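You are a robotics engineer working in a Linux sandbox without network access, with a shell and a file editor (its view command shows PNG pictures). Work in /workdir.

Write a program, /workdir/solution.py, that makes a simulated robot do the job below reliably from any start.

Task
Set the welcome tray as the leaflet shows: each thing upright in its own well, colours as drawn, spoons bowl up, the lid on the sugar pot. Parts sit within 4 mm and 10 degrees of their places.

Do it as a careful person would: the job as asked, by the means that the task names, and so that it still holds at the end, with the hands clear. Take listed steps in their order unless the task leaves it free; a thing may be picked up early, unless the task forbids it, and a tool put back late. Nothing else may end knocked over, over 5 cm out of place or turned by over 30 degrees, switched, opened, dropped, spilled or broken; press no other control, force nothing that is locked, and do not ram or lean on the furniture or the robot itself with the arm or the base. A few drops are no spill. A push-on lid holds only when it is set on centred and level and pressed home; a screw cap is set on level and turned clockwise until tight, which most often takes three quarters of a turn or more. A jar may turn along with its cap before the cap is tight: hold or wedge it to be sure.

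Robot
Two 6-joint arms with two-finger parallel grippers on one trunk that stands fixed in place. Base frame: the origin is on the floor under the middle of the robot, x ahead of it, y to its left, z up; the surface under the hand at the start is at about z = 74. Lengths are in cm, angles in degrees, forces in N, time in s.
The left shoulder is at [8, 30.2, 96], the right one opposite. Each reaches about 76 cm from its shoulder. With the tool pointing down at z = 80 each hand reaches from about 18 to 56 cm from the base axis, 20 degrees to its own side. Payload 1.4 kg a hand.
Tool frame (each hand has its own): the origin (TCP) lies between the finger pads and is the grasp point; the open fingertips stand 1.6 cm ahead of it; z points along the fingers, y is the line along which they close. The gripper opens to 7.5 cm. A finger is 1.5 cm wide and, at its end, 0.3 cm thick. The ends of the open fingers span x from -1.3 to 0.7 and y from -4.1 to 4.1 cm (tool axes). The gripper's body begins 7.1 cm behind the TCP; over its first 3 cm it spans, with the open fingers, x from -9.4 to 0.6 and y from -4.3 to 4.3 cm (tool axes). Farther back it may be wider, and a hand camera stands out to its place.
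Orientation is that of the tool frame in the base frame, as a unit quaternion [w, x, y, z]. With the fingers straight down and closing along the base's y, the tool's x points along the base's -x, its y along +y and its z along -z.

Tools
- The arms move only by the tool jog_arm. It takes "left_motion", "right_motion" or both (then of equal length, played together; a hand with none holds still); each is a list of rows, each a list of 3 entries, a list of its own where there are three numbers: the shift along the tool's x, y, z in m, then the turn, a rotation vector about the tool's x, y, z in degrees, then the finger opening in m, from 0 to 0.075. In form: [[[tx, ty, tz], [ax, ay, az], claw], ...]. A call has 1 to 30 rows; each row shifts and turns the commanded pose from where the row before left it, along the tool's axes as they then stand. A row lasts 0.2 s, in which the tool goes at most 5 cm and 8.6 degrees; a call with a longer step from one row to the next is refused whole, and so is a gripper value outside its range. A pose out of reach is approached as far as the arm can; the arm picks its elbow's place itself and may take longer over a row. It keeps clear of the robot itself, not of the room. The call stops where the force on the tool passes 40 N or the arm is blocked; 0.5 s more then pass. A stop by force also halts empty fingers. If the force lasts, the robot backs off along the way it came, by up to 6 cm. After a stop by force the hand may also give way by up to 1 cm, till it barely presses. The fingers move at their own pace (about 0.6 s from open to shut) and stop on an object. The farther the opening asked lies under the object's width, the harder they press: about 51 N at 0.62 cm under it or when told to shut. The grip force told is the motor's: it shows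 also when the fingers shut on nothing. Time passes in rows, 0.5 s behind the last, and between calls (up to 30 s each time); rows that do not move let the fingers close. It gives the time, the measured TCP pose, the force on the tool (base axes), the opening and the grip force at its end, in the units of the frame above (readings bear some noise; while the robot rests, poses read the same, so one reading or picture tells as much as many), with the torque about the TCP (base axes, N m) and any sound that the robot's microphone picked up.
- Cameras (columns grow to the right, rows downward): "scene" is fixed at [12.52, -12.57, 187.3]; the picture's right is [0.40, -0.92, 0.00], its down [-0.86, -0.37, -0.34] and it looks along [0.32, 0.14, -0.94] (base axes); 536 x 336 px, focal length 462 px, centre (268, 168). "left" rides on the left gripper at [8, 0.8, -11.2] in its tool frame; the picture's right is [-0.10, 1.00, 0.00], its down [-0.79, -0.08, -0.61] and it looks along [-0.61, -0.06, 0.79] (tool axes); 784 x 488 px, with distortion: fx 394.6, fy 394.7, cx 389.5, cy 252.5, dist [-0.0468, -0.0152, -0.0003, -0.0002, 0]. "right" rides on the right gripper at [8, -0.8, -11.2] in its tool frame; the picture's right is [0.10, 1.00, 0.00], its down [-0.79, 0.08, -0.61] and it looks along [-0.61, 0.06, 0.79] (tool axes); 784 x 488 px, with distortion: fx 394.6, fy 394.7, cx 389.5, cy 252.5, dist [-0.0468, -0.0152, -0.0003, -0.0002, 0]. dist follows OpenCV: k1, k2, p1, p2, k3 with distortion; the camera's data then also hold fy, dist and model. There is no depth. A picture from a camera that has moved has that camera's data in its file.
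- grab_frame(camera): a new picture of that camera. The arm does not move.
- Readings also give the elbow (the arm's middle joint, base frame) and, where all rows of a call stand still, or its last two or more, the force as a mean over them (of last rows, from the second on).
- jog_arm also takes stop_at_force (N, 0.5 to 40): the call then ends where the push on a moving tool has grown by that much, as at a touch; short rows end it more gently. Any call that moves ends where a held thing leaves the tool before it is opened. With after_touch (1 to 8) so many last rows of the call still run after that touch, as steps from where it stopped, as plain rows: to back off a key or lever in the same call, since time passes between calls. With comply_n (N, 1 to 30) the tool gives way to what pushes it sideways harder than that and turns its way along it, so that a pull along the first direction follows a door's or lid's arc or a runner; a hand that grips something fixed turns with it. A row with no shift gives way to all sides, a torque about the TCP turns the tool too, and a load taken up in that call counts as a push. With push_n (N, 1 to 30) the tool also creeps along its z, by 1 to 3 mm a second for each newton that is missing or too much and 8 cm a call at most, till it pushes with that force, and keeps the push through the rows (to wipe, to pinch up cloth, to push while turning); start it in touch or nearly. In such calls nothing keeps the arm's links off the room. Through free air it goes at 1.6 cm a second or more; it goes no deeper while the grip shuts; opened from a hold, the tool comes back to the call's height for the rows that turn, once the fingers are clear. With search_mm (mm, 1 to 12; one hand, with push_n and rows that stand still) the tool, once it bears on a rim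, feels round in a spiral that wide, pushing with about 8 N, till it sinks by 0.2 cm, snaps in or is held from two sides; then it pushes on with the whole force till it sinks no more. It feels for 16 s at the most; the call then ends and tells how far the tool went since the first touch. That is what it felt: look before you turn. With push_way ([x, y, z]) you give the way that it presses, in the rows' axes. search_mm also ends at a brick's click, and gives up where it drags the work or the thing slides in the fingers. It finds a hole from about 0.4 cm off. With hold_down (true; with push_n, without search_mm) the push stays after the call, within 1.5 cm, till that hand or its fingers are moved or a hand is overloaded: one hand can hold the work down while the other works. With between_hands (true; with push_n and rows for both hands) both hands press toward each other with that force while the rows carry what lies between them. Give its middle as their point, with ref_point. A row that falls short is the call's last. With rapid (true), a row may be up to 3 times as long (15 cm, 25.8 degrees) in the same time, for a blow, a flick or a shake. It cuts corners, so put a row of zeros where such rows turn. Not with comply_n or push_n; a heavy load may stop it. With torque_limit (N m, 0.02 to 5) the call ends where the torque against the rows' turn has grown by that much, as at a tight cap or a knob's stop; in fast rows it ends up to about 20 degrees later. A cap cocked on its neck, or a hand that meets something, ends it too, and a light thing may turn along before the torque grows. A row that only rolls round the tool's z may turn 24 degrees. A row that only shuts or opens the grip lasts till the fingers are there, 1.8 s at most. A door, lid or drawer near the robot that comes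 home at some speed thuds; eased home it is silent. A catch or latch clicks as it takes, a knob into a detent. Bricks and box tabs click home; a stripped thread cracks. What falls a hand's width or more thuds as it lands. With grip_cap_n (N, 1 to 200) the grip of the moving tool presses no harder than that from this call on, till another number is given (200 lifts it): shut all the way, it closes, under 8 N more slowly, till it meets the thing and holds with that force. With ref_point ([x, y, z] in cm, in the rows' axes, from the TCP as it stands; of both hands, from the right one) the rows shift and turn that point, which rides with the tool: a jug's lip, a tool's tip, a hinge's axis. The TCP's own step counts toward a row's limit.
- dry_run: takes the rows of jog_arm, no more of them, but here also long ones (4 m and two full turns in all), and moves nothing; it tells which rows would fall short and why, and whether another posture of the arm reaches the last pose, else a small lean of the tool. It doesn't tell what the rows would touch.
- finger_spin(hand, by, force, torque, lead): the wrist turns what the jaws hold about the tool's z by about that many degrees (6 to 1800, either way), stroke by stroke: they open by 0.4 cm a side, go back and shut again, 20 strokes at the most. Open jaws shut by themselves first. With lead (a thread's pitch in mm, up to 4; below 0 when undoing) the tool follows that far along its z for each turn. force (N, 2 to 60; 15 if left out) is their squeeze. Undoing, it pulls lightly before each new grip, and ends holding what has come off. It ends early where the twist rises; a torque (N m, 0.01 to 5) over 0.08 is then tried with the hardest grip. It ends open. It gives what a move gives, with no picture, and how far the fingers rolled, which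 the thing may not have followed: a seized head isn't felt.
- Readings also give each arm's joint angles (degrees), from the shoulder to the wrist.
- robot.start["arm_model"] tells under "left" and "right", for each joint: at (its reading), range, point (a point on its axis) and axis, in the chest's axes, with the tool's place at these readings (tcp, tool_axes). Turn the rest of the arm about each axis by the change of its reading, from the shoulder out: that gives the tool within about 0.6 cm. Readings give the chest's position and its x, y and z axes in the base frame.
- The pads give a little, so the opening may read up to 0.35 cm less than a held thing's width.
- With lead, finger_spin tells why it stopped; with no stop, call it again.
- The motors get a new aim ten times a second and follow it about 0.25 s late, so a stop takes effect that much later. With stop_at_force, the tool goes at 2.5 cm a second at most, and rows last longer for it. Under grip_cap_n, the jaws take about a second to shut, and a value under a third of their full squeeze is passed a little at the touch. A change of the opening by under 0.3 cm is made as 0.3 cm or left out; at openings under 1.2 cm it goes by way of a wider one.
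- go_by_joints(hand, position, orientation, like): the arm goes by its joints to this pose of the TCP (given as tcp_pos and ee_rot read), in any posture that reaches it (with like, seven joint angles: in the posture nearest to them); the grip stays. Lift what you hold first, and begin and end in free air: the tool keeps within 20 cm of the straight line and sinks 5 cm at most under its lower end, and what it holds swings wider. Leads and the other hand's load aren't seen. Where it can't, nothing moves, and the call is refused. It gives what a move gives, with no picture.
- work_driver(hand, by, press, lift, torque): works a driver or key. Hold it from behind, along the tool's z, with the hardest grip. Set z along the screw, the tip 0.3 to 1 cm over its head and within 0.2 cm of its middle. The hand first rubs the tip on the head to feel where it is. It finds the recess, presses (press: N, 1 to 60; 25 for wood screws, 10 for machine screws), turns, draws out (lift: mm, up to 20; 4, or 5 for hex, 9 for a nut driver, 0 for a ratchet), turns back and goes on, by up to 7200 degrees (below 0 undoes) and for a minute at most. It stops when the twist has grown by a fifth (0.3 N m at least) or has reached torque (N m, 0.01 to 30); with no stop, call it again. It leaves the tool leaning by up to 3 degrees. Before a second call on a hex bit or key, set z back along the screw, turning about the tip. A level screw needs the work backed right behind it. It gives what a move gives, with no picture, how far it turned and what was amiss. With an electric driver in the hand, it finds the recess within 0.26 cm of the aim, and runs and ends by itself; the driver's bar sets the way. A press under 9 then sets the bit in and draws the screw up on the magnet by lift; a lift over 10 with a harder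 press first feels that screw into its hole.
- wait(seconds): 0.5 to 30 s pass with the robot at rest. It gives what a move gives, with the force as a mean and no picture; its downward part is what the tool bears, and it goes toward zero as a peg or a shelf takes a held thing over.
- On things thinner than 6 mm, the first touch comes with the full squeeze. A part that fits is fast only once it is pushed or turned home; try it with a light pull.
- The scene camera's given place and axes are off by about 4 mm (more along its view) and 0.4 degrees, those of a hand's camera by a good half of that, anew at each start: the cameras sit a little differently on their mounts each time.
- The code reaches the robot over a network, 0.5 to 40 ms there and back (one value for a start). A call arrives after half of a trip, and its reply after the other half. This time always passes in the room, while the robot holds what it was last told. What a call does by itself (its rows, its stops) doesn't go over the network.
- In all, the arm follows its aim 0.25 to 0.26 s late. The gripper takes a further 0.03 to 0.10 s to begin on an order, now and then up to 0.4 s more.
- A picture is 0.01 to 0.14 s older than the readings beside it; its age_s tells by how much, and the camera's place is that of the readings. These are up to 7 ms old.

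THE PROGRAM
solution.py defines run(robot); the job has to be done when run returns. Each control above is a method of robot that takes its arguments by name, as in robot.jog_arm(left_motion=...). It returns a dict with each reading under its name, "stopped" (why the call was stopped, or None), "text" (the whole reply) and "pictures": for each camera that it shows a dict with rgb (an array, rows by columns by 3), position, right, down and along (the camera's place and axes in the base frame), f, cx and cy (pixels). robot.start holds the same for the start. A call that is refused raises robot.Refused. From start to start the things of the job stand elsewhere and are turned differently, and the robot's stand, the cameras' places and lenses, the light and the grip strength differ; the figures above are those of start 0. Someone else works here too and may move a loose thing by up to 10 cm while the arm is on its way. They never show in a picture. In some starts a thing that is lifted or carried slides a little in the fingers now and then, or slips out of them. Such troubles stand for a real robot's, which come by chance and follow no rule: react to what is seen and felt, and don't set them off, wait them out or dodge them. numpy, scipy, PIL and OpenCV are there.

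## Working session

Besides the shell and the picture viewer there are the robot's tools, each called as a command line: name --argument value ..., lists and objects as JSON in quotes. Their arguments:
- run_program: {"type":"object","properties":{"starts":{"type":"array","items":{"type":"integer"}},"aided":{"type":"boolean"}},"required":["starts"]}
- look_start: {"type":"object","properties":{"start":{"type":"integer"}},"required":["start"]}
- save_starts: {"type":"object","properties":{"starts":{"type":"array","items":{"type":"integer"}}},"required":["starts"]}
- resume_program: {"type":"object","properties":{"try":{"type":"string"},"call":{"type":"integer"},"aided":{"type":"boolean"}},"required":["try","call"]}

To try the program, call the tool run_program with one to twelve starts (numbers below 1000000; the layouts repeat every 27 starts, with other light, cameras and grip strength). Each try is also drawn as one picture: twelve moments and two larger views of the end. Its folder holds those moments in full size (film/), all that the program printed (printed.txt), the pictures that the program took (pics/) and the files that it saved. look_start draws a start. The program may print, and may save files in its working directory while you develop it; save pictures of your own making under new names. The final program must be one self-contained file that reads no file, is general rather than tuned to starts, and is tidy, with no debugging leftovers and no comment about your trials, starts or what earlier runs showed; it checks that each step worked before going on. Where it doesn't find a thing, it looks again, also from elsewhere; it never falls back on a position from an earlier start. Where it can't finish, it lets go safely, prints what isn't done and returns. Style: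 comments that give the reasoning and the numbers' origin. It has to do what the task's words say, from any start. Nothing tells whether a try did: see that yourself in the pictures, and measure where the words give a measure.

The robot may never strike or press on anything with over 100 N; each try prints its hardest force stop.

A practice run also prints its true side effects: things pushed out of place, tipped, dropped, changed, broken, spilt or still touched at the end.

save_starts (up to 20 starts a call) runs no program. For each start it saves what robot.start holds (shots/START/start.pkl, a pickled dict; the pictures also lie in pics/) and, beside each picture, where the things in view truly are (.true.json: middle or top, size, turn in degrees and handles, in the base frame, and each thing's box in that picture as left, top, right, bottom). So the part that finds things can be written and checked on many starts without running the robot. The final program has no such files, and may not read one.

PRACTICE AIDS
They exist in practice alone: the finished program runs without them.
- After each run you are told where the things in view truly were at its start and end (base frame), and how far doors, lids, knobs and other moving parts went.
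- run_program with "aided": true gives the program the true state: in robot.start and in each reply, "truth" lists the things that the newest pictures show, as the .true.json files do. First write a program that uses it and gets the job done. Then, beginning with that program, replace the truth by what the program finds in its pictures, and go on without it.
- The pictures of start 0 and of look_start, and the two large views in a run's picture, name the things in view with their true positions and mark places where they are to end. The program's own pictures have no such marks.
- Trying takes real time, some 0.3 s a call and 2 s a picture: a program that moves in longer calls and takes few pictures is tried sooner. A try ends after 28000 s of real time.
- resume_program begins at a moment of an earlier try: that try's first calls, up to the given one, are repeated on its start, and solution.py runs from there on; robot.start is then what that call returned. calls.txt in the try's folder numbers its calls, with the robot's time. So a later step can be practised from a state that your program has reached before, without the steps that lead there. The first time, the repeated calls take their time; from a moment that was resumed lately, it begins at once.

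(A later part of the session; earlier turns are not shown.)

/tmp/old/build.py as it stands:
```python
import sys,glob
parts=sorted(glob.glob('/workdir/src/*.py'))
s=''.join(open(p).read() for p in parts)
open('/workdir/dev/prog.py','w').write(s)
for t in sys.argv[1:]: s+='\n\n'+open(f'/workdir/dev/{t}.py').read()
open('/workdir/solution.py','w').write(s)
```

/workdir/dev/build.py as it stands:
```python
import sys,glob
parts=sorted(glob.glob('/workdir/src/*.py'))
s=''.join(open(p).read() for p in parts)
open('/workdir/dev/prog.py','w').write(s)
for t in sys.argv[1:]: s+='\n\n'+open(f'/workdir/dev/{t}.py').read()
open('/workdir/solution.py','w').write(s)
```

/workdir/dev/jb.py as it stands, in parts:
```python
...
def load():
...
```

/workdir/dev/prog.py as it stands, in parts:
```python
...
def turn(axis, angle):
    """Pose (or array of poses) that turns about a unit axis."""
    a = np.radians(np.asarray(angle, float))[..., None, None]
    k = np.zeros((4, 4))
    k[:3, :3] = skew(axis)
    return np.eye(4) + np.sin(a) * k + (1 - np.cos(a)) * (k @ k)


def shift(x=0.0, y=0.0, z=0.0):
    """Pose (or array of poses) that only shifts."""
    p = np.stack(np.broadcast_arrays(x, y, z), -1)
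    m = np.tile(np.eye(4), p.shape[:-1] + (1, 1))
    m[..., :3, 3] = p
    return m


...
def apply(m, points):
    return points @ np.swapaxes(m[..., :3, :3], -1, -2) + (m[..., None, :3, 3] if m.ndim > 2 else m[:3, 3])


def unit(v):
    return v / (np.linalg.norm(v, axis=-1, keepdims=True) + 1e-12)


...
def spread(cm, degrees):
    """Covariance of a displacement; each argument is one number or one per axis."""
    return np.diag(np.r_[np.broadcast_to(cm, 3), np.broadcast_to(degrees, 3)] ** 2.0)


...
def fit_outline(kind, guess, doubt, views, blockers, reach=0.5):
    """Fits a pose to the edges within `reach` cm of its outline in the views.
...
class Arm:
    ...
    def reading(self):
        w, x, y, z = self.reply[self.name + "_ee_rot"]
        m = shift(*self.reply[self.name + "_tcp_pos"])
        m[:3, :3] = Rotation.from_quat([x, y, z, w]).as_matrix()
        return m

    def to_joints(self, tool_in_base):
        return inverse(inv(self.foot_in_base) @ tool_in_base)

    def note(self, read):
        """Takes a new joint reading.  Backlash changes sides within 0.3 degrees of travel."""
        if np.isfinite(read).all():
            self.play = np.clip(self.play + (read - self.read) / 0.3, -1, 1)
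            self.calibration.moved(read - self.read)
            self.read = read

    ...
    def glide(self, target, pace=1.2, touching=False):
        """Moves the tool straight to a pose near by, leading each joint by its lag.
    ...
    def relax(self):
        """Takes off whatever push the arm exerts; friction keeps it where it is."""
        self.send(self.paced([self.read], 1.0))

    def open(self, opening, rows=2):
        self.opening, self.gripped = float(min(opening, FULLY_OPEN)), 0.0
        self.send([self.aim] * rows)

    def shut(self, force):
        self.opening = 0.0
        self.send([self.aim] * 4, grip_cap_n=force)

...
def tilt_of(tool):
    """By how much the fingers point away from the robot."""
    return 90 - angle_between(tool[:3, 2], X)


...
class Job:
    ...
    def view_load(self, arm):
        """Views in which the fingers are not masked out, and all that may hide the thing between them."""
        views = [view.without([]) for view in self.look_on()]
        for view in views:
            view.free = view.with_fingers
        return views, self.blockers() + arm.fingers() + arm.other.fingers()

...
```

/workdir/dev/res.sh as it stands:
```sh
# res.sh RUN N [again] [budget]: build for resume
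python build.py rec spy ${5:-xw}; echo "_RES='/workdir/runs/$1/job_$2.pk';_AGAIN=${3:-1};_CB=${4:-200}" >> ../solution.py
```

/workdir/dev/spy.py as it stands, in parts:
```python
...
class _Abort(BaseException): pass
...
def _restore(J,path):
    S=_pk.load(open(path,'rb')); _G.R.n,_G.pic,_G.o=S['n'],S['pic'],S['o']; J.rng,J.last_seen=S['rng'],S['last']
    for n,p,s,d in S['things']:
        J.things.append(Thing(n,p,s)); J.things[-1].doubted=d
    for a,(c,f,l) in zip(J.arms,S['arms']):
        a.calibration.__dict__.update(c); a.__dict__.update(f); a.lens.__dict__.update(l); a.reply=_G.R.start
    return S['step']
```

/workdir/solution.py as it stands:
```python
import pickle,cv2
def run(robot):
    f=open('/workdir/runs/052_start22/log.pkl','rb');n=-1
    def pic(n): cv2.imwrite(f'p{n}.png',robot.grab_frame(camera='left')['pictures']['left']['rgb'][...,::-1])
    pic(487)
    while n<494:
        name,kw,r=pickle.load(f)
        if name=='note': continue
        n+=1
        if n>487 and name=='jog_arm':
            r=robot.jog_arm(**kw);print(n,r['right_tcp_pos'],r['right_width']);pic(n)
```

```bash
cd /workdir/dev; grep -n "def _restore" -A16 spy.py; grep -n "job_" -B8 -A3 spy.py | head -50; cat xs.py
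```

```text
96:def _restore(J,path):
97-    S=_pk.load(open(path,'rb')); _G.R.n,_G.pic,_G.o=S['n'],S['pic'],S['o']; J.rng,J.last_seen=S['rng'],S['last']
98-    for n,p,s,d in S['things']:
99-        J.things.append(Thing(n,p,s)); J.things[-1].doubted=d
100-    for a,(c,f,l) in zip(J.arms,S['arms']):
101-        a.calibration.__dict__.update(c); a.__dict__.update(f); a.lens.__dict__.update(l); a.reply=_G.R.start
102-    return S['step']
86-def _a_wit(J,r,b,arm):
87-    c=apply(arm.tool@arm.hold,arm.load.kind.middle);e=[c-(a.tool@a.mount)[:3,3] for a in (arm,arm.other)]
88-    _log('  witness','NONE' if arm.other.parked else f'dist {np.linalg.norm(e[1]):.0f} angle {angle_between(*e):.0f} slant {angle_between(e[1],-Z):.0f}',f'cpu {_tm.process_time()-b:.1f}')
89-_wrap(Job,'call_witness',_a_wit,lambda *a:_tm.process_time())
90-# ---- saved states for resume_program
91-_AF=('play','read','aim','dragged','width','opening','given_mount','mount','mat_rgb','parked','foot_in_base')
92-def _save(J,step):
93-    _pk.dump(dict(step=step,n=_G.R.n,pic=_G.pic,o=_G.o,base=J.arms[0].base,rng=J.rng,last=J.last_seen,things=[(t.name,t.pose,t.seat,t.doubted) for t in J.things],
94:        arms=[(dict(a.calibration.__dict__),{k:getattr(a,k) for k in _AF},a.lens.__dict__) for a in J.arms]),open(f'job_{_G.R.n}.pk','wb'))
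95-_wrap(Job,'fulfil',None,lambda J,s:None if J.placed(s) else _save(J,s))
96-def _restore(J,path):
97-    S=_pk.load(open(path,'rb')); _G.R.n,_G.pic,_G.o=S['n'],S['pic'],S['o']; J.rng,J.last_seen=S['rng'],S['last']
# stand_up from a moment in slot_in
def _work(J):
    _restore(J,_RES); _G.R.n=489; _G.budget=700
    f=open(_RES.rsplit('/',1)[0]+'/log.pkl','rb')
    while True:
        n,kw,r=_pk.load(f)
        if n=='note' and kw['kind']=='state' and kw['pic']==100 and kw['extra']: break
    for a in J.arms:
        a.note(a.to_joints(a.reading())); a.aim=a.dragged=a.read; a.parked=False; a.width=a.reply[a.name+'_width']
    arm=J.arms[0]; arm.opening=0; arm.load=[t for t in J.things if t.name=='card'][0]; arm.load.seat=None; arm.gripped=.2; arm.hold=kw['extra']['arms']['right']['hold']
    J.check_load(arm); J.check_load(arm)
    c=np.array([-.1,-4.5,0]); arm.hold=arm.hold@shift(*c)@turn(X,-6)@shift(*-c)
    _print(J.stand_up(arm,'card',34),_G.seen.share)
    raise _Abort()
Job.work=_work
```

```bash
cd /workdir/dev; cat > xp.py <<'E'
# experiments from the moment before the card is let go
def _see(J,arm,tag):
    views,bl=J.view_load(arm);K=KINDS['card'];R=[];c=np.array([0,-4.5,0])
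    for lean in (-3,4,10,16,22,27):
        for d,roll in ((.2,0),(.3,6),(.8,0),(1.6,0)):
            p,_,s=fit_outline(K,shift(10.25,-2.5,77.4-d)@turn(X,roll)@turn(Y,-lean)@shift(*-c),spread(.3,4),views,bl,.6);R.append((s,p))
    s,p=max(R,key=lambda r:r[0]);T=arm.tool
    tips=apply(T,np.array([[0.1,k*arm.width/2,1.6] for k in (1,-1)]))-(10.25,2,77.4);tips=tips[np.argsort(tips[:,0])]
    _print(tag,f's{s:.2f} lean {np.degrees(np.arcsin(-p[0,2])):.1f}',(apply(p,c)-(10.25,-2.5,77.4)).round(2),(apply(p,-c)-(10.25,6.5,77.4)).round(2),f'w{arm.width} f{arm.reply["right_finger_force"]} tilt {tilt_of(T):.1f}',*[f'[{np.degrees(np.arctan2(-t[0],t[2])):.1f} r{np.hypot(t[0],t[2]):.2f}]' for t in tips])
def _work(J):
    _restore(J,_RES); _G.R.n=487; _G.budget=700
    f=open(_RES.rsplit('/',1)[0]+'/log.pkl','rb')
    while True:
        n,kw,r=_pk.load(f)
        if n=='note' and kw['kind']=='state' and kw['pic']==98 and kw['extra']: break
    for a in J.arms:
        a.note(a.to_joints(a.reading())); a.aim=a.dragged=a.read; a.parked=False; a.width=a.reply[a.name+'_width']
    arm=J.arms[0]; arm.opening=0; arm.load=[t for t in J.things if t.name=='card'][0]; arm.load.seat=None; arm.gripped=.2; arm.hold=kw['extra']['arms']['right']['hold']
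    _exp(J,arm)
    raise _Abort()
Job.work=_work
E
bash res.sh 052_start22 428 1 100 xp; cat >> ../solution.py <<'E'

def _exp(J,arm):
    _see(J,arm,'start')
    for f in (9,4,2,1):
        arm.shut(f);_see(J,arm,f)
    arm.open(1.2);_see(J,arm,'open')
E
```

```text
(no output)
```

resume_program --try "052_start22" --call 487

```text
start 22: the program ran to its end; ended at 774 s after 17 calls; force stops 0; side effects: none; picture: runs/054_start22/film.png
truly, at the start (base frame, cm): blue tea carton middle [62.9, 16.5, 78.4], turned 40.0 degrees; green tea carton middle [61.5, 31.5, 78.4], turned -90.0 degrees; yellow tea carton middle [61.5, 23.7, 78.4], turned -90.0 degrees; shortbread packet middle [57.2, 40.4, 74.8], turned 179.0 degrees; shortbread packet middle [49.4, 26.9, 79.0], turned -105.0 degrees; small milk bottle middle [53.5, 17.0, 79.8], turned -90.0 degrees; mini red jam jar middle [45.0, 24.0, 77.4], turned -90.0 degrees; mini orange jam jar middle [37.7, -9.1, 77.4], turned -27.0 degrees; mini purple jam jar middle [46.3, 40.1, 76.0], turned 176.0 degrees; gold coffee capsule middle [56.3, 24.2, 76.7], turned 33.0 degrees; teal coffee capsule middle [43.0, 17.9, 76.7], turned -128.0 degrees; gold coffee capsule middle [36.4, 27.3, 76.7], turned -60.0 degrees; teal coffee capsule middle [37.7, 34.6, 76.7], turned -114.0 degrees; blue rimmed cup middle [32.6, -21.7, 78.1], turned 159.0 degrees; coffee spoon middle [62.4, -30.2, 80.9], turned -90.0 degrees; blue rimmed cup middle [34.2, -48.4, 78.1], turned -85.0 degrees
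truly, at the end (base frame, cm): blue tea carton middle [59.2, 6.6, 79.0], turned 89.0 degrees; green tea carton middle [59.2, 0.9, 79.0], turned -91.0 degrees; yellow tea carton middle [59.3, -4.8, 79.0], turned -90.0 degrees; shortbread packet middle [59.3, -15.4, 79.6], turned 91.0 degrees; shortbread packet middle [59.3, -11.1, 79.6], turned -90.0 degrees; small milk bottle middle [59.3, -21.7, 80.4], turned -116.0 degrees; mini red jam jar middle [45.0, 24.0, 77.4], turned -90.0 degrees; mini orange jam jar middle [37.7, -9.1, 77.4], turned -27.0 degrees; mini purple jam jar middle [46.3, 40.1, 76.0], turned 176.0 degrees; gold coffee capsule middle [56.3, 24.2, 76.7], turned 33.0 degrees; teal coffee capsule middle [43.0, 17.9, 76.7], turned -128.0 degrees; gold coffee capsule middle [36.4, 27.3, 76.7], turned -60.0 degrees; teal coffee capsule middle [37.7, 34.6, 76.7], turned -114.0 degrees; blue rimmed cup middle [32.6, -21.7, 78.1], turned 159.0 degrees; coffee spoon middle [62.4, -30.2, 80.9], turned -90.0 degrees; blue rimmed cup middle [34.2, -48.4, 78.1], turned -85.0 degrees
start s0.73 lean 27.2 [ 0.07 -0.12 -0.25] [ 0.1  -0.17  0.71] w0.14 f31.1 tilt 27.3 [26.7 r9.43] [25.8 r9.43]
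9 s0.70 lean 28.6 [ 0.2  -0.01 -0.16] [ 0.66 -0.02 -0.09] w0.17 f12.0 tilt 27.3 [25.9 r9.63] [24.8 r9.64]
4 s0.74 lean 28.9 [ 0.29 -0.01 -0.25] [ 0.28 -0.07  0.79] w0.17 f6.8 tilt 27.3 [25.8 r9.63] [24.8 r9.63]
2 s0.74 lean 29.0 [ 0.29 -0.02 -0.23] [ 0.28 -0.07  0.78] w0.17 f5.8 tilt 27.3 [25.8 r9.62] [24.8 r9.63]
1 s0.73 lean 28.8 [ 0.15 -0.35 -0.03] [ 0.3  -0.38  0.65] w0.17 f5.7 tilt 27.4 [25.8 r9.60] [24.8 r9.61]
open s0.59 lean 26.7 [ 0.04 -0.   -0.29] [ 0.02 -0.   -0.16] w1.19 f0.0 tilt 28.8 [25.1 r9.60] [18.1 r9.75]
aborted
```

```bash
cd /workdir/dev; bash res.sh 052_start22 428 1 100 xp; cat >> ../solution.py <<'E'

def _exp(J,arm):
    arm.shut(3);_see(J,arm,'pinch')
    T0=arm.tool;piv=np.array([10.25,0,77.2]);p0=apply(T0,1.1*Z)
    for k,a in enumerate((4,8,12,16,20,24,28)):
        T=shift(*piv)@turn(Y,a)@shift(*-piv)@T0
        p=apply(T,1.1*Z);p=p-unit((p-piv)*(1,0,1))*(0.2+0.03*a)
        arm.glide(shift(*p)@turn(Y,-a/3)@shift(*-p0)@T0,.5,True);_see(J,arm,a)
    arm.relax();_see(J,arm,'relax')
    arm.open(2);_see(J,arm,'open')
E
```

```text
(no output)
```

resume_program --try "052_start22" --call 487

```text
start 22: the program ran to its end; ended at 791 s after 30 calls; force stops 0; side effects: none; picture: runs/055_start22/film.png
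truly, at the start (base frame, cm): blue tea carton middle [62.9, 16.5, 78.4], turned 40.0 degrees; green tea carton middle [61.5, 31.5, 78.4], turned -90.0 degrees; yellow tea carton middle [61.5, 23.7, 78.4], turned -90.0 degrees; shortbread packet middle [57.2, 40.4, 74.8], turned 179.0 degrees; shortbread packet middle [49.4, 26.9, 79.0], turned -105.0 degrees; small milk bottle middle [53.5, 17.0, 79.8], turned -90.0 degrees; mini red jam jar middle [45.0, 24.0, 77.4], turned -90.0 degrees; mini orange jam jar middle [37.7, -9.1, 77.4], turned -27.0 degrees; mini purple jam jar middle [46.3, 40.1, 76.0], turned 176.0 degrees; gold coffee capsule middle [56.3, 24.2, 76.7], turned 33.0 degrees; teal coffee capsule middle [43.0, 17.9, 76.7], turned -128.0 degrees; gold coffee capsule middle [36.4, 27.3, 76.7], turned -60.0 degrees; teal coffee capsule middle [37.7, 34.6, 76.7], turned -114.0 degrees; blue rimmed cup middle [32.6, -21.7, 78.1], turned 159.0 degrees; coffee spoon middle [62.4, -30.2, 80.9], turned -90.0 degrees; blue rimmed cup middle [34.2, -48.4, 78.1], turned -85.0 degrees
truly, at the end (base frame, cm): blue tea carton middle [59.3, 6.6, 79.0], turned 89.0 degrees; green tea carton middle [59.3, 0.9, 79.0], turned -91.0 degrees; yellow tea carton middle [59.3, -4.8, 79.0], turned -90.0 degrees; shortbread packet middle [59.3, -15.5, 79.6], turned 91.0 degrees; shortbread packet middle [59.3, -11.1, 79.6], turned -90.0 degrees; small milk bottle middle [59.3, -21.7, 80.4], turned -116.0 degrees; mini red jam jar middle [45.0, 24.0, 77.4], turned -90.0 degrees; mini orange jam jar middle [37.7, -9.1, 77.4], turned -27.0 degrees; mini purple jam jar middle [46.3, 40.1, 76.0], turned 176.0 degrees; gold coffee capsule middle [56.3, 24.2, 76.7], turned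 33.0 degrees; teal coffee capsule middle [43.0, 17.9, 76.7], turned -128.0 degrees; gold coffee capsule middle [36.4, 27.3, 76.7], turned -60.0 degrees; teal coffee capsule middle [37.7, 34.6, 76.7], turned -114.0 degrees; blue rimmed cup middle [32.6, -21.7, 78.1], turned 159.0 degrees; coffee spoon middle [62.4, -30.2, 80.9], turned -90.0 degrees; blue rimmed cup middle [34.2, -48.4, 78.1], turned -85.0 degrees
pinch s0.82 lean 27.2 [ 0.1  -0.05 -0.26] [ 0.08 -0.11  0.82] w0.17 f7.8 tilt 27.3 [26.7 r9.46] [25.7 r9.47]
4 s0.89 lean 27.0 [ 0.09  0.03 -0.23] [ 0.16 -0.03  0.79] w0.2 f5.6 tilt 27.7 [24.8 r9.37] [23.5 r9.38]
8 s0.70 lean 19.9 [ 0.51  0.03 -1.47] [ 0.6   0.03 -1.35] w0.31 f6.6 tilt 28.7 [20.6 r9.25] [18.7 r9.30]
12 s0.59 lean 19.8 [-0.26 -0.19 -0.26] [ 0.09 -0.23  0.53] w0.41 f7.4 tilt 30.4 [16.3 r9.13] [13.9 r9.24]
16 s0.70 lean 10.1 [ 0.26 -0.02 -1.79] [ 0.28 -0.02 -1.76] w0.48 f7.5 tilt 31.5 [12.8 r9.00] [10.0 r9.16]
20 s0.67 lean 9.3 [-0.02 -0.07 -0.37] [-0.08 -0.11  0.52] w0.58 f7.6 tilt 33.0 [8.2 r8.71] [4.9 r8.97]
24 s0.71 lean 3.8 [-0.1  -0.07 -0.15] [-0.22 -0.1   0.65] w0.65 f6.5 tilt 33.8 [5.0 r8.25] [1.2 r8.58]
28 s0.61 lean 15.7 [ 0.03 -0.04 -0.34] [ 0.24 -0.09  0.55] w0.68 f6.0 tilt 35.1 [1.0 r8.18] [-2.7 r8.58]
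relax s0.65 lean 2.6 [-0.05 -0.02 -0.39] [-0.05 -0.06  0.48] w0.68 f5.7 tilt 34.5 [2.2 r8.19] [-1.7 r8.57]
open s0.74 lean 2.8 [ 0.03  0.08 -1.07] [ 0.    0.08 -1.03] w1.97 f0.0 tilt 34.9 [5.0 r7.91] [-5.8 r9.06]
aborted
```

```bash
cd /workdir; ls; wc -l src/*.py; grep -n "def \|^class " src/60_job.py
```

```text
data
dev
mont.py
pics
runs
shots
solution.py
src
start0
   197 src/10_geometry.py
   180 src/20_world.py
    80 src/22_colours.py
   104 src/25_kinds.py
   251 src/30_camera.py
   428 src/40_things.py
   416 src/50_arm.py
   241 src/55_plan.py
   755 src/60_job.py
  2652 total
9:class Job:
10:    def __init__(self, robot):
21:    def missing(self):
28:    def undone(self):
31:    def placed(self, step):
35:    def at_rest(self, *without):
38:    def blockers(self, *without):
41:    def room(self, *without, blind=False):
48:    def lose(self, thing):
54:    def go(self, arm, joints, room):
61:    def park(self, arm):
72:    def perches(self, arm, count):
80:    def outlooks(self, arm, points):
91:    def perch(self, arm, joints, merit):
96:    def look_from(self, arm, joints, merit):
102:    def calibrate(self, arm):
115:    def cover(self, arm, points, need, most):
130:    def watch(self, centre, radius, most):
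141:    def locate_tray(self):
155:    def survey(self):
175:    def search(self):
197:    def sighting(self, thing, views):
211:    def confirm(self, thing, views):
225:    def review(self, thing, views):
234:    def call_witness(self, arm):
246:        def framed(spots):
268:    def look_on(self):
272:    def view_load(self, arm):
279:    def check_load(self, arm, bumped=False):
288:        def fit(hold, slide, swivel):
295:        def slid(slides, swivels, hinge=0):
299:        def bordered(holds):
333:    def plans(self, step, tried):
352:    def clearing(self, other, thing, tried):
357:    def first_move(self, plan):
375:    def widest(self, tool, thing, least):
381:    def approach(self, arm, thing, pose, grip):
406:    def pick(self, arm, thing, tool, grip):
434:    def lift(self, arm, by):
443:    def draw_out(arm):
453:        def haul(by, tilt):
473:    def set_down(self, arm, target, depth):
478:        def off():
481:        def bring(height, touching=False):
484:        def sink():
516:    def slot_in(self, arm, seat, tilt):
528:        def bring(across, along, height, swing=0.0, touching=True):
531:        def off():
534:        def press(across, along):
543:        def catch(most):
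584:    def stand_up(self, arm, seat, tilt):
604:    def release(self, arm, least):
616:    def deliver(self, arm, plan, opening):
656:    def recover(self):
662:    def ground(self, arm):
669:    def withdraw(self, arm):
679:    def advance(self, step, tried):
695:    def fulfil(self, step):
717:    def work(self):
731:def squeeze(thing):
736:def headroom(tool, thing, gap):
741:def try_to(action, *arguments):
749:def run(robot):
```

```bash
cd /workdir; cat src/50_arm.py
```

```text
# ------------------------------------------------------------------------------------- an arm

class Calibration:
    """Kalman filter for how an arm's true pose differs from what its motors read."""

    # Standard deviations beforehand, sized to the errors of some millimetres and 2 to 6 degrees.
    OFFSET, SAG, PLAY, FOOT, MOUNT, DRIFT = (slice(*s) for s in ((0, 6), (6, 12), (12, 18), (18, 24), (24, 30), (30, 36)))
    SIGMA = np.r_[1.2, 0.8, 0.8, 2.0, 2.0, 2.5,         # zero of each joint
                  0.01, 0.1, 0.1, 0.25, 0.25, 0.1,      # sag, in degrees per N m of the arm's weight
                  [0.07] * 6,                           # backlash
                  0.8, 0.8, 0.4, 0.5, 0.6, 0.6,         # the arm's foot against the tray
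                  [0.25] * 3, [0.25] * 3,               # the camera on the hand
                  [0.04] * 3, [0.07] * 3]               # the rest, which changes with the posture

    def __init__(self, foot):
        self.nominal_foot = foot
        self.state = np.zeros(len(self.SIGMA))
        self.doubt = np.diag(self.SIGMA ** 2)
        self.sightings = 0

    @property
    def foot(self):
        return nudge(self.nominal_foot, self.state[self.FOOT])

    @property
    def mount_error(self):
        return nudge(np.eye(4), self.state[self.MOUNT])

    @staticmethod
    def axes(frames):
        return np.stack([f[..., :3, k] for f, k in zip(frames, (2, 1, 1, 1, 2, 0))], -2)

    def weight_torques(self, frames):
        """Of the links' rough masses (kg) on each joint, in N m."""
        joints = np.stack([f[..., :3, 3] for f in frames[:6]], -2)
        hand = frames[5][..., :3, 3] + 6 * frames[5][..., :3, 0]
        loads = (((joints[..., 1, :] + joints[..., 2, :]) / 2, 1.5, 2), ((joints[..., 2, :] + joints[..., 3, :]) / 2, 1.0, 3),
                 (joints[..., 4, :], 0.5, 4), (hand, 1.0, 6))
        moment = sum(np.cross(at[..., None, :] - joints, -0.0981 * mass * Z) * (np.arange(6) < borne_by)[:, None]
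                     for at, mass, borne_by in loads)
        return (moment * self.axes(frames)).sum(-1)

    def joint_error(self, q, play=0.0):
        s = self.state
        return s[self.OFFSET] + s[self.SAG] * self.weight_torques(forward(q)) + s[self.PLAY] * play

    def predict(self, q, play, mount):
        """The camera's pose at the joint readings q, and its derivative by the state."""
        frames = [self.foot @ f for f in forward(q + self.joint_error(q, play))]
        tool = frames[6]
        camera = nudge(tool @ self.mount_error @ mount, self.state[self.DRIFT])
        eye = camera[:3, 3]
        joints = np.array([np.r_[np.cross(axis, eye - f[:3, 3]) * np.radians(1), axis]
                           for f, axis in zip(frames, self.axes(frames))]).T
        return camera, np.hstack([joints, joints * self.weight_torques(frames), joints * play, lever(eye - self.foot[:3, 3]),
                                  lever(eye - tool[:3, 3]) @ np.kron(np.eye(2), tool[:3, :3]), np.eye(6)])

    def moved(self, by):
        """What was learnt about the drift fades over some 30 degrees of joint travel."""
        keep = np.ones(len(self.state))
        keep[self.DRIFT] = np.exp(-np.linalg.norm(by) / 30)
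        self.state *= keep
        self.doubt = self.doubt * np.outer(keep, keep) + np.diag(self.SIGMA ** 2 * (1 - keep ** 2))

    def learn(self, slope, step, information):
        """Takes in a fit that moved the camera by `step` from the prediction."""
        # No picture is trusted beyond 0.2 mm and 0.04 degrees; the first ones less, as the
        # derivatives are still taken some degrees away from the truth.
        floor = spread(0.02, 0.04) * (100 if self.sightings < 2 else 1)
        before = slope @ self.doubt @ slope.T
        pull = (information + inv(before)) @ step
        gain = self.doubt @ slope.T @ inv(np.eye(6) + information @ (before + floor))
        self.state = self.state + gain @ pull
        self.doubt = self.doubt - gain @ information @ slope @ self.doubt
        self.doubt = (self.doubt + self.doubt.T) / 2
        self.sightings += 1


# Friction leaves each joint about so many degrees short of its aim.
LAG = np.array([0.06, 0.33, 0.1, 0.14, 0.16, 0.08])


class Arm:
    """One arm.  `joints`, `tool` and all targets are true values; only `read` and `aim` are the motors'."""

    def __init__(self, robot, name, base):
        self.robot, self.name = robot, name
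        self.foot_in_base = shift(6, 30 * SIDE[name], 96)
        self.calibration = Calibration(base @ self.foot_in_base)
        self.play = np.zeros(6)
        self.reply = robot.start
        self.read = self.aim = self.to_joints(self.reading())
        self.dragged = self.aim             # where friction alone would have left the joints
        self.width = self.opening = min(robot.start[name + "_width"], FULLY_OPEN)
        picture = robot.start["pictures"][name]
        self.lens = Lens(picture)
        self.given_mount = inv(self.reading()) @ camera_pose(picture)
        self.mount = self.given_mount       # the camera's true pose on the fingers' frame
        self.mat_rgb = None
        self.load = None                    # the thing in the hand
        self.hold = None                    # its pose in the tool's frame
        self.gripped = 0.0                  # the opening at which it is held; 0 once it has slipped out
        self.parked = False
        self.other = None                   # the other arm

    def reading(self):
        w, x, y, z = self.reply[self.name + "_ee_rot"]
        m = shift(*self.reply[self.name + "_tcp_pos"])
        m[:3, :3] = Rotation.from_quat([x, y, z, w]).as_matrix()
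        return m

    def to_joints(self, tool_in_base):
        return inverse(inv(self.foot_in_base) @ tool_in_base)

    def note(self, read):
        """Takes a new joint reading.  Backlash changes sides within 0.3 degrees of travel."""
        if np.isfinite(read).all():
            self.play = np.clip(self.play + (read - self.read) / 0.3, -1, 1)
            self.calibration.moved(read - self.read)
            self.read = read

    @property
    def base(self):
        """The pose of the robot's base, midway between where the two arms' calibrations put it."""
        own, other = (arm.calibration.foot @ inv(arm.foot_in_base) for arm in (self, self.other))
        return nudge(own, between(own, other) / 2)

    @property
    def flange(self):
        """From the end of the kinematic chain to the fingers' frame."""
        return self.calibration.mount_error @ self.given_mount @ inv(self.mount)

    @property
    def tool(self):
        return self.calibration.predict(self.read, self.play, self.given_mount)[0] @ inv(self.mount)

    @property
    def joints(self):
        return self.read + self.calibration.joint_error(self.read, self.play)

    def pose_at(self, q):
        return self.calibration.foot @ forward(q)[6] @ self.flange

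    def solve(self, tools):
        return inverse(inv(self.calibration.foot) @ tools @ inv(self.flange))

    @property
    def stops(self):
        """The joints' lowest and highest angles; the true ones and the readings both have to keep within the ranges."""
        offset = self.calibration.state[Calibration.OFFSET]
        return JOINT_LOW + np.maximum(offset, 0), JOINT_HIGH + np.minimum(offset, 0)

    def slack(self, q):
        """Degrees to the nearest joint stop; -inf beyond reach."""
        low, high = self.stops
        return np.nan_to_num(np.minimum(q - low, high - q).min(-1), nan=-np.inf)

    def within_reach(self, column):
        """Joint angles for column coordinates; the wrist is drawn in and tilted where it has to be."""
        low, high = self.stops
        column, reach = np.array(column), np.hypot(*to_column(low + 1)[1:3])
        column[..., 1] = np.minimum(column[..., 1], np.sqrt(np.maximum(reach ** 2 - column[..., 2] ** 2, 0)))
        q = from_column(column)
        q[..., 3] = np.clip(q[..., 3], low[3] + 1, high[3] - 1)
        return q

    def raised(self, q, by):
        return self.within_reach(to_column(q) + (0, 0, by, 0, 0, 0))

    def for_motors(self, q):
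        return q - self.calibration.joint_error(q, self.play)

    def rows(self, aims):
        tools = forward(np.vstack([self.aim, aims]))[6]
        steps = inv(tools[:-1]) @ tools[1:]
        spins = Rotation.from_matrix(steps[:, :3, :3]).as_rotvec(degrees=True)
        return {self.name + "_motion": [[(s[:3, 3] / 100).tolist(), r.tolist(), self.opening / 100]
                                        for s, r in zip(steps, spins)]}

    def send(self, aims, **options):
        """Plays motor aims, one a row; raises Trouble if the arm was stopped or has lost its load."""
        self.parked, aims = False, np.array(aims)
        for _ in range(12):
            try:
                self.reply = self.robot.jog_arm(**self.rows(aims[:30]), **options)
            except self.robot.Refused as refusal:
                raise Trouble(f"the {self.name} arm refuses: {refusal}") from refusal
            self.width, stopped = self.reply[self.name + "_width"], self.reply["stopped"] or ""
            self.dragged = functools.reduce(lambda q, aim: np.clip(q, aim - LAG, aim + LAG), aims[:30], self.read)
            self.note(self.to_joints(self.reading()))
            self.aim = self.read if stopped else aims[:30][-1]
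            # The robot also says so when a thing only shifts, as the card does when it snaps into line.
            gone = "left the tool" in stopped
            least = 0.04 if self.gripped < 1 else self.gripped - 0.6 if gone else 0.3
            if self.gripped and self.width < least:
                self.gripped = 0.0
                raise Trouble(f"the {self.load.name} slipped out of the fingers")
            if gone:
                aims = self.paced(aims[np.linalg.norm(aims - self.read, axis=1).argmin():], 1.0)
            elif stopped:
                raise Trouble(f"the {self.name} arm {stopped}")
            elif not len(aims := aims[30:]):
                return
        raise Trouble(f"the {self.name} arm keeps stopping")

    def trim(self, most):
        """After a move through free air, half of the miss is put down to sag and drift, which last."""
        miss = np.clip(between(*forward([self.dragged, self.read])[6]), -most, most)
        aim = inverse(nudge(forward(self.aim)[6], miss - np.clip(miss / 2, -0.25, 0.25)))
        self.aim = aim if np.isfinite(aim).all() else self.aim

    def paced(self, aims, pace):
        """Rows along a dense path of motor aims, of `pace` cm or 7.5 degrees at most.

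        They start gently and end more gently still, so that the soft arm comes to rest without swinging.
        """
        aims = np.vstack([self.aim, aims])
        tools = forward(aims)[6]
        steps = inv(tools[:-1]) @ tools[1:]
        spin = np.degrees(Rotation.from_matrix(steps[:, :3, :3]).magnitude())
        time = np.r_[0, np.cumsum(np.maximum(np.linalg.norm(steps[:, :3, 3], axis=1) / pace, spin / 7.5) + 1e-6)]
        for count in itertools.count(2):
            k = np.arange(count)
            ticks = np.cumsum(np.minimum(np.minimum((k + 1) / 2.5, ((count - k) / 3.5) ** 1.5), 1))
            if ticks[-1] >= time[-1]:
                ticks = np.r_[ticks / ticks[-1], 1] * time[-1]
                return np.stack([np.interp(ticks, time, column) for column in aims.T], 1)

    def follow(self, path, pace=4.0):
        """Travels along a dense path of joint angles."""
        self.send(self.paced(self.for_motors(path), pace))
        # Sag explains a centimetre; beyond that the controller has held the arm back.
        if np.linalg.norm(forward(self.aim)[6][:3, 3] - forward(self.read)[6][:3, 3]) > 2:
            self.aim = self.read
            raise Trouble(f"the {self.name} arm fell short")
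        self.trim(np.inf)

    def rise(self, by):
        self.follow(np.linspace(self.joints, self.raised(self.joints, by), 8), 2.0)

    def travel_to(self, poses):
        """By how much the motors have to turn for the tool to go from where it is to these poses."""
        path = self.solve(np.array([self.tool, *poses]))
        if self.slack(path[1:]).min() < -4 or not np.isfinite(path).all():
            raise Trouble(f"the {self.name} arm does not reach there")
        return self.for_motors(path[1:]) - self.for_motors(path[0])

    def glide(self, target, pace=1.2, touching=False):
        """Moves the tool straight to a pose near by, leading each joint by its lag.

        Against something in the way it presses with about 0.5 N for each millimetre left to go.
        """
        here, times = self.tool, np.linspace(0, 1, 7)[1:]
        path = self.read + self.travel_to([nudge(here, t * between(here, target)) for t in times])
        lead = LAG * np.clip((path[-1] - self.read) / 0.05, -1, 1)
        push = self.aim - np.clip(self.aim, self.read - LAG, self.read + LAG)
        self.send(self.paced(path + lead + np.outer(1 - times, push), pace))
        if not touching:
            self.trim(0.5)

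    def stir(self, radius):
        """Circles about the present aim, so that a thing pressed on a rim finds the opening."""
        angles = np.radians(np.arange(0, 481, 40))
        radii = radius * np.minimum(np.minimum(angles, angles[::-1]) / 1.2, 1)
        self.send(self.aim + self.travel_to(shift(radii * np.cos(angles), radii * np.sin(angles)) @ self.tool))

    def relax(self):
        """Takes off whatever push the arm exerts; friction keeps it where it is."""
        self.send(self.paced([self.read], 1.0))

    def open(self, opening, rows=2):
        self.opening, self.gripped = float(min(opening, FULLY_OPEN)), 0.0
        self.send([self.aim] * rows)

    def shut(self, force):
        self.opening = 0.0
        self.send([self.aim] * 4, grip_cap_n=force)

    def allows(self, path):
        """Whether the controller, which keeps the arm off the robot itself, would follow this path."""
        aims = self.paced(self.for_motors(path), 2.5)
        aims = aims[np.unique(np.linspace(0, len(aims) - 1, 30).round().astype(int))]
        try:
            return "fall short" not in self.robot.dry_run(**self.rows(aims))["text"]
        except self.robot.Refused:
            return False

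    def off_platform(self, q, balls):
        """The room between the hand and the foot plate as the controller sees it, which goes by the readings."""
        points = apply(self.foot_in_base @ forward(self.for_motors(q))[6], balls[..., :3])
        return ((abs(points) - (PLATFORM[0][1], PLATFORM[1][1], PLATFORM[2])).max(-1) - balls[..., 3]).min(-1)

    def balls(self):
        """Balls that cover the hand and what it holds."""
        balls = hand_balls(max(self.width, self.opening))
        if self.load:
            points = apply(self.hold, self.load.kind.bumpers)
            balls = np.vstack([balls, np.c_[points, np.zeros(len(points))]])
        return balls

    def body(self, q):
        """The centres, in the tray's frame, and the radii of balls that cover the arm and its load in postures."""
        joints = [(self.calibration.foot @ frame)[..., :3, 3] for frame in forward(q)[1:5]]
        links = [np.linspace(a, b, 7, axis=-2) for a, b in zip(joints, joints[1:])]
        hand = self.balls()
        return np.concatenate([*links, apply(self.pose_at(q), hand[:, :3])], -2), np.r_[[5.0] * 21, hand[:, 3] + 0.6]

    def bulk(self, q):
        """Those balls (x, y, z, radius) in one posture that hide more than the fingers do."""
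        centres, radii = self.body(q)
        return np.c_[centres, radii][radii > 0.6]

    def apart(self, postures, others):
        """For each posture the least gap to the other arm in any of its postures."""
        (centres, radii), (far, sizes) = self.body(postures), self.other.body(others)
        return np.array([(cdist(own, far.reshape(-1, 3)) - radii[:, None] - np.tile(sizes, len(others))).min() for own in centres])

    def fingers(self):
        """The fingers as blockers."""
        tool = self.tool
        return [(Solid(corners), tool, 0.08) for corners in finger_pieces(self.width)]

    def look(self, blockers):
        """Takes a picture, finds the camera's true pose from it and improves the calibration."""
        picture = self.robot.grab_frame(camera=self.name)["pictures"][self.name]
        self.note(self.to_joints(camera_pose(picture) @ inv(self.given_mount)))
        cal, other = self.calibration, self.other
        guess, slope = cal.predict(self.read, self.play, self.given_mount)
        view = View(picture, guess)
        view.read, view.play = self.read, self.play
        view.with_fingers = self.lens.free_mask(self.mount) & view.past_plate(self.base) & view.beside(
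            (ball[:3] + ball[3] * SIGHTS[::5], 0) for ball in other.bulk(other.joints))
        view.free = view.with_fingers & self.lens.free_mask(self.mount, self.width) & view.beside(
            (apply(other.tool, corners), 0.2) for corners in finger_pieces(other.width))
        blockers = blockers + [(solid, arm.tool @ arm.hold, 0.4) for arm in (self, other) if arm.load for solid in arm.load.kind.solids]
        unsure = np.sqrt(np.trace((slope @ cal.doubt @ slope.T)[3:, 3:]))
        best, to_beat = None, 0
        # Should the picture fit badly, the arm may have been bent by a touch, or the mat been pushed. Half of
        # the edges fit even if the pose is off along the others, so a wider search may still gain much.
        for tries, wider, pushed, least, gain, enough in ((60 if unsure > 2 else 8 if unsure > 0.6 else 1, 1, 0, 20, 1, 0.72),
                                                          (12, 8, 0, 40, 1.15, 0.6), (40, 2, 1.2, 90, 1.35, 0)):
            doubt = cal.doubt.copy()
            doubt[cal.FOOT, cal.FOOT] += spread((pushed, pushed, 0), (0, 0, pushed))
            information, count, share = align(view, guess, wider * slope @ doubt @ slope.T, blockers, tries)
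            # While the arm is uncalibrated, only a wide view of the wells rules out a false fit.
            if share > 0.5 and count > max(120 if unsure > 2 else least, gain * to_beat):
                best, to_beat = (doubt, between(guess, view.pose), information), count
            if best and share > enough:
                break
        if best:
            cal.doubt, step, information = best
            cal.learn(slope, step, information)
        view.pose = cal.predict(self.read, self.play, self.given_mount)[0]
        self.mat_rgb = view.classify(self.mat_rgb)
        return view

    def realign(self, view, blockers):
        """Sets the pose of an earlier view anew, with all that has been learnt since."""
        cal = copy.deepcopy(self.calibration)
        cal.moved(np.inf)
        guess, slope = cal.predict(view.read, view.play, self.given_mount)
        if align(view, guess, slope @ cal.doubt @ slope.T, blockers)[2] < 0.5:
            view.pose = guess
        self.mat_rgb = view.classify(self.mat_rgb)

    def find_fingers(self, views):
        """Fits the camera's place on the hand to the open fingers, which alone stay sharp in the views' mean."""
        mean = copy.copy(views[0])
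        mean.rgb = np.mean([view.rgb for view in views], 0, dtype=np.float32)
        mean.free, mean.pose = self.lens.free_mask(), self.given_mount.copy()
        parts = []
        for side in (1, -1):
            corners = (FINGER_OUTLINE + self.width / 2 * Y) * (1, side, 1)
            for a, b, count in zip(corners, corners[1:], (14, 8, 3, 2, 10, 16)):
                parts += [(a + (b - a) * (k + 0.5) / count, side * unit(b - a)) for k in range(count)]
        points, along = np.array(parts).transpose(1, 0, 2)
        outward = unit(np.cross(along, points - mean.eye))
        outward *= np.sign(outward[25, 2])          # point 25 is on a fingertip's end
        for span in narrowing(14) + [2.5] * 2:
            found, across, weight = mean.edges(points, along, outward, span, lambda c, *_: -c.sum(-1) / 1.7)
            miss, slope = mean.linearise(points, mean.eye, found, across)
            slope, w, firm = slope[:, :3], robust(miss, weight, span), np.eye(3) / 0.25 ** 2
            pull = slope.T * w @ miss + firm @ (self.given_mount[:3, 3] - mean.eye)
            mean.pose[:3, 3] += np.linalg.solve(slope.T * w @ slope + firm, pull)
        self.mount = mean.pose


def route(arm, start, end, room, balls, margin=1.5):
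    """A dense path of joint angles between two postures that keeps clear of the room and the other arm, or None.

    The lowest path is preferred, since a thing that slips out of the fingers then falls least.
    """
    a, b = to_column(start), to_column(end)
    ends = arm.pose_at(np.array([start, end]))
    clear = np.minimum(room.clearance(ends, balls), margin) - 0.1
    for rise, pull_in in ((0, 0), (2, 0), (4, 0), (6, 0), (8, 0), (11, 0), (8, 6), (12, 6), (15, 10), (18, 14), (-np.inf, 0)):
        first, last = a.copy(), b.copy()
        first[2], last[2] = np.maximum((a[2], b[2]), max(a[2], b[2]) + rise)
        t = np.linspace(0, 1, 36)[:, None]
        across = first + (last - first) * t - pull_in * np.sin(np.pi * t) * (0, 1, 0, 0, 0, 0)
        up, down = (np.linspace(*pair, 2 + int(abs(pair[0][2] - pair[1][2]))) for pair in ((a, first), (last, b)))
        path = arm.within_reach(np.vstack([up, across, down]))
        path[0], path[-1] = start, end
        if arm.slack(path[2:-2]).min() < min(0, *arm.slack(path[[0, -1]])) or not np.isfinite(path).all():
            continue
        # Near its ends a path may be as tight as they are.
        poses = arm.pose_at(path)
        aside = np.linalg.norm(poses[:, None, :2, 3] - ends[:, :2, 3], axis=-1) + abs(path[:, None, 5] - path[[0, -1], 5]) / 10
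        if (room.clearance(poses, balls) >= np.minimum((clear + 0.5 * np.maximum(aside - 0.3, 0)).min(1), margin)).all():
            # The controller keeps the links apart, but not the fingers and the cameras.
            gaps = arm.apart(path, arm.other.joints[None])
            if gaps.min() > min(gaps[0] - 0.3, margin):
                return path
    return None
```

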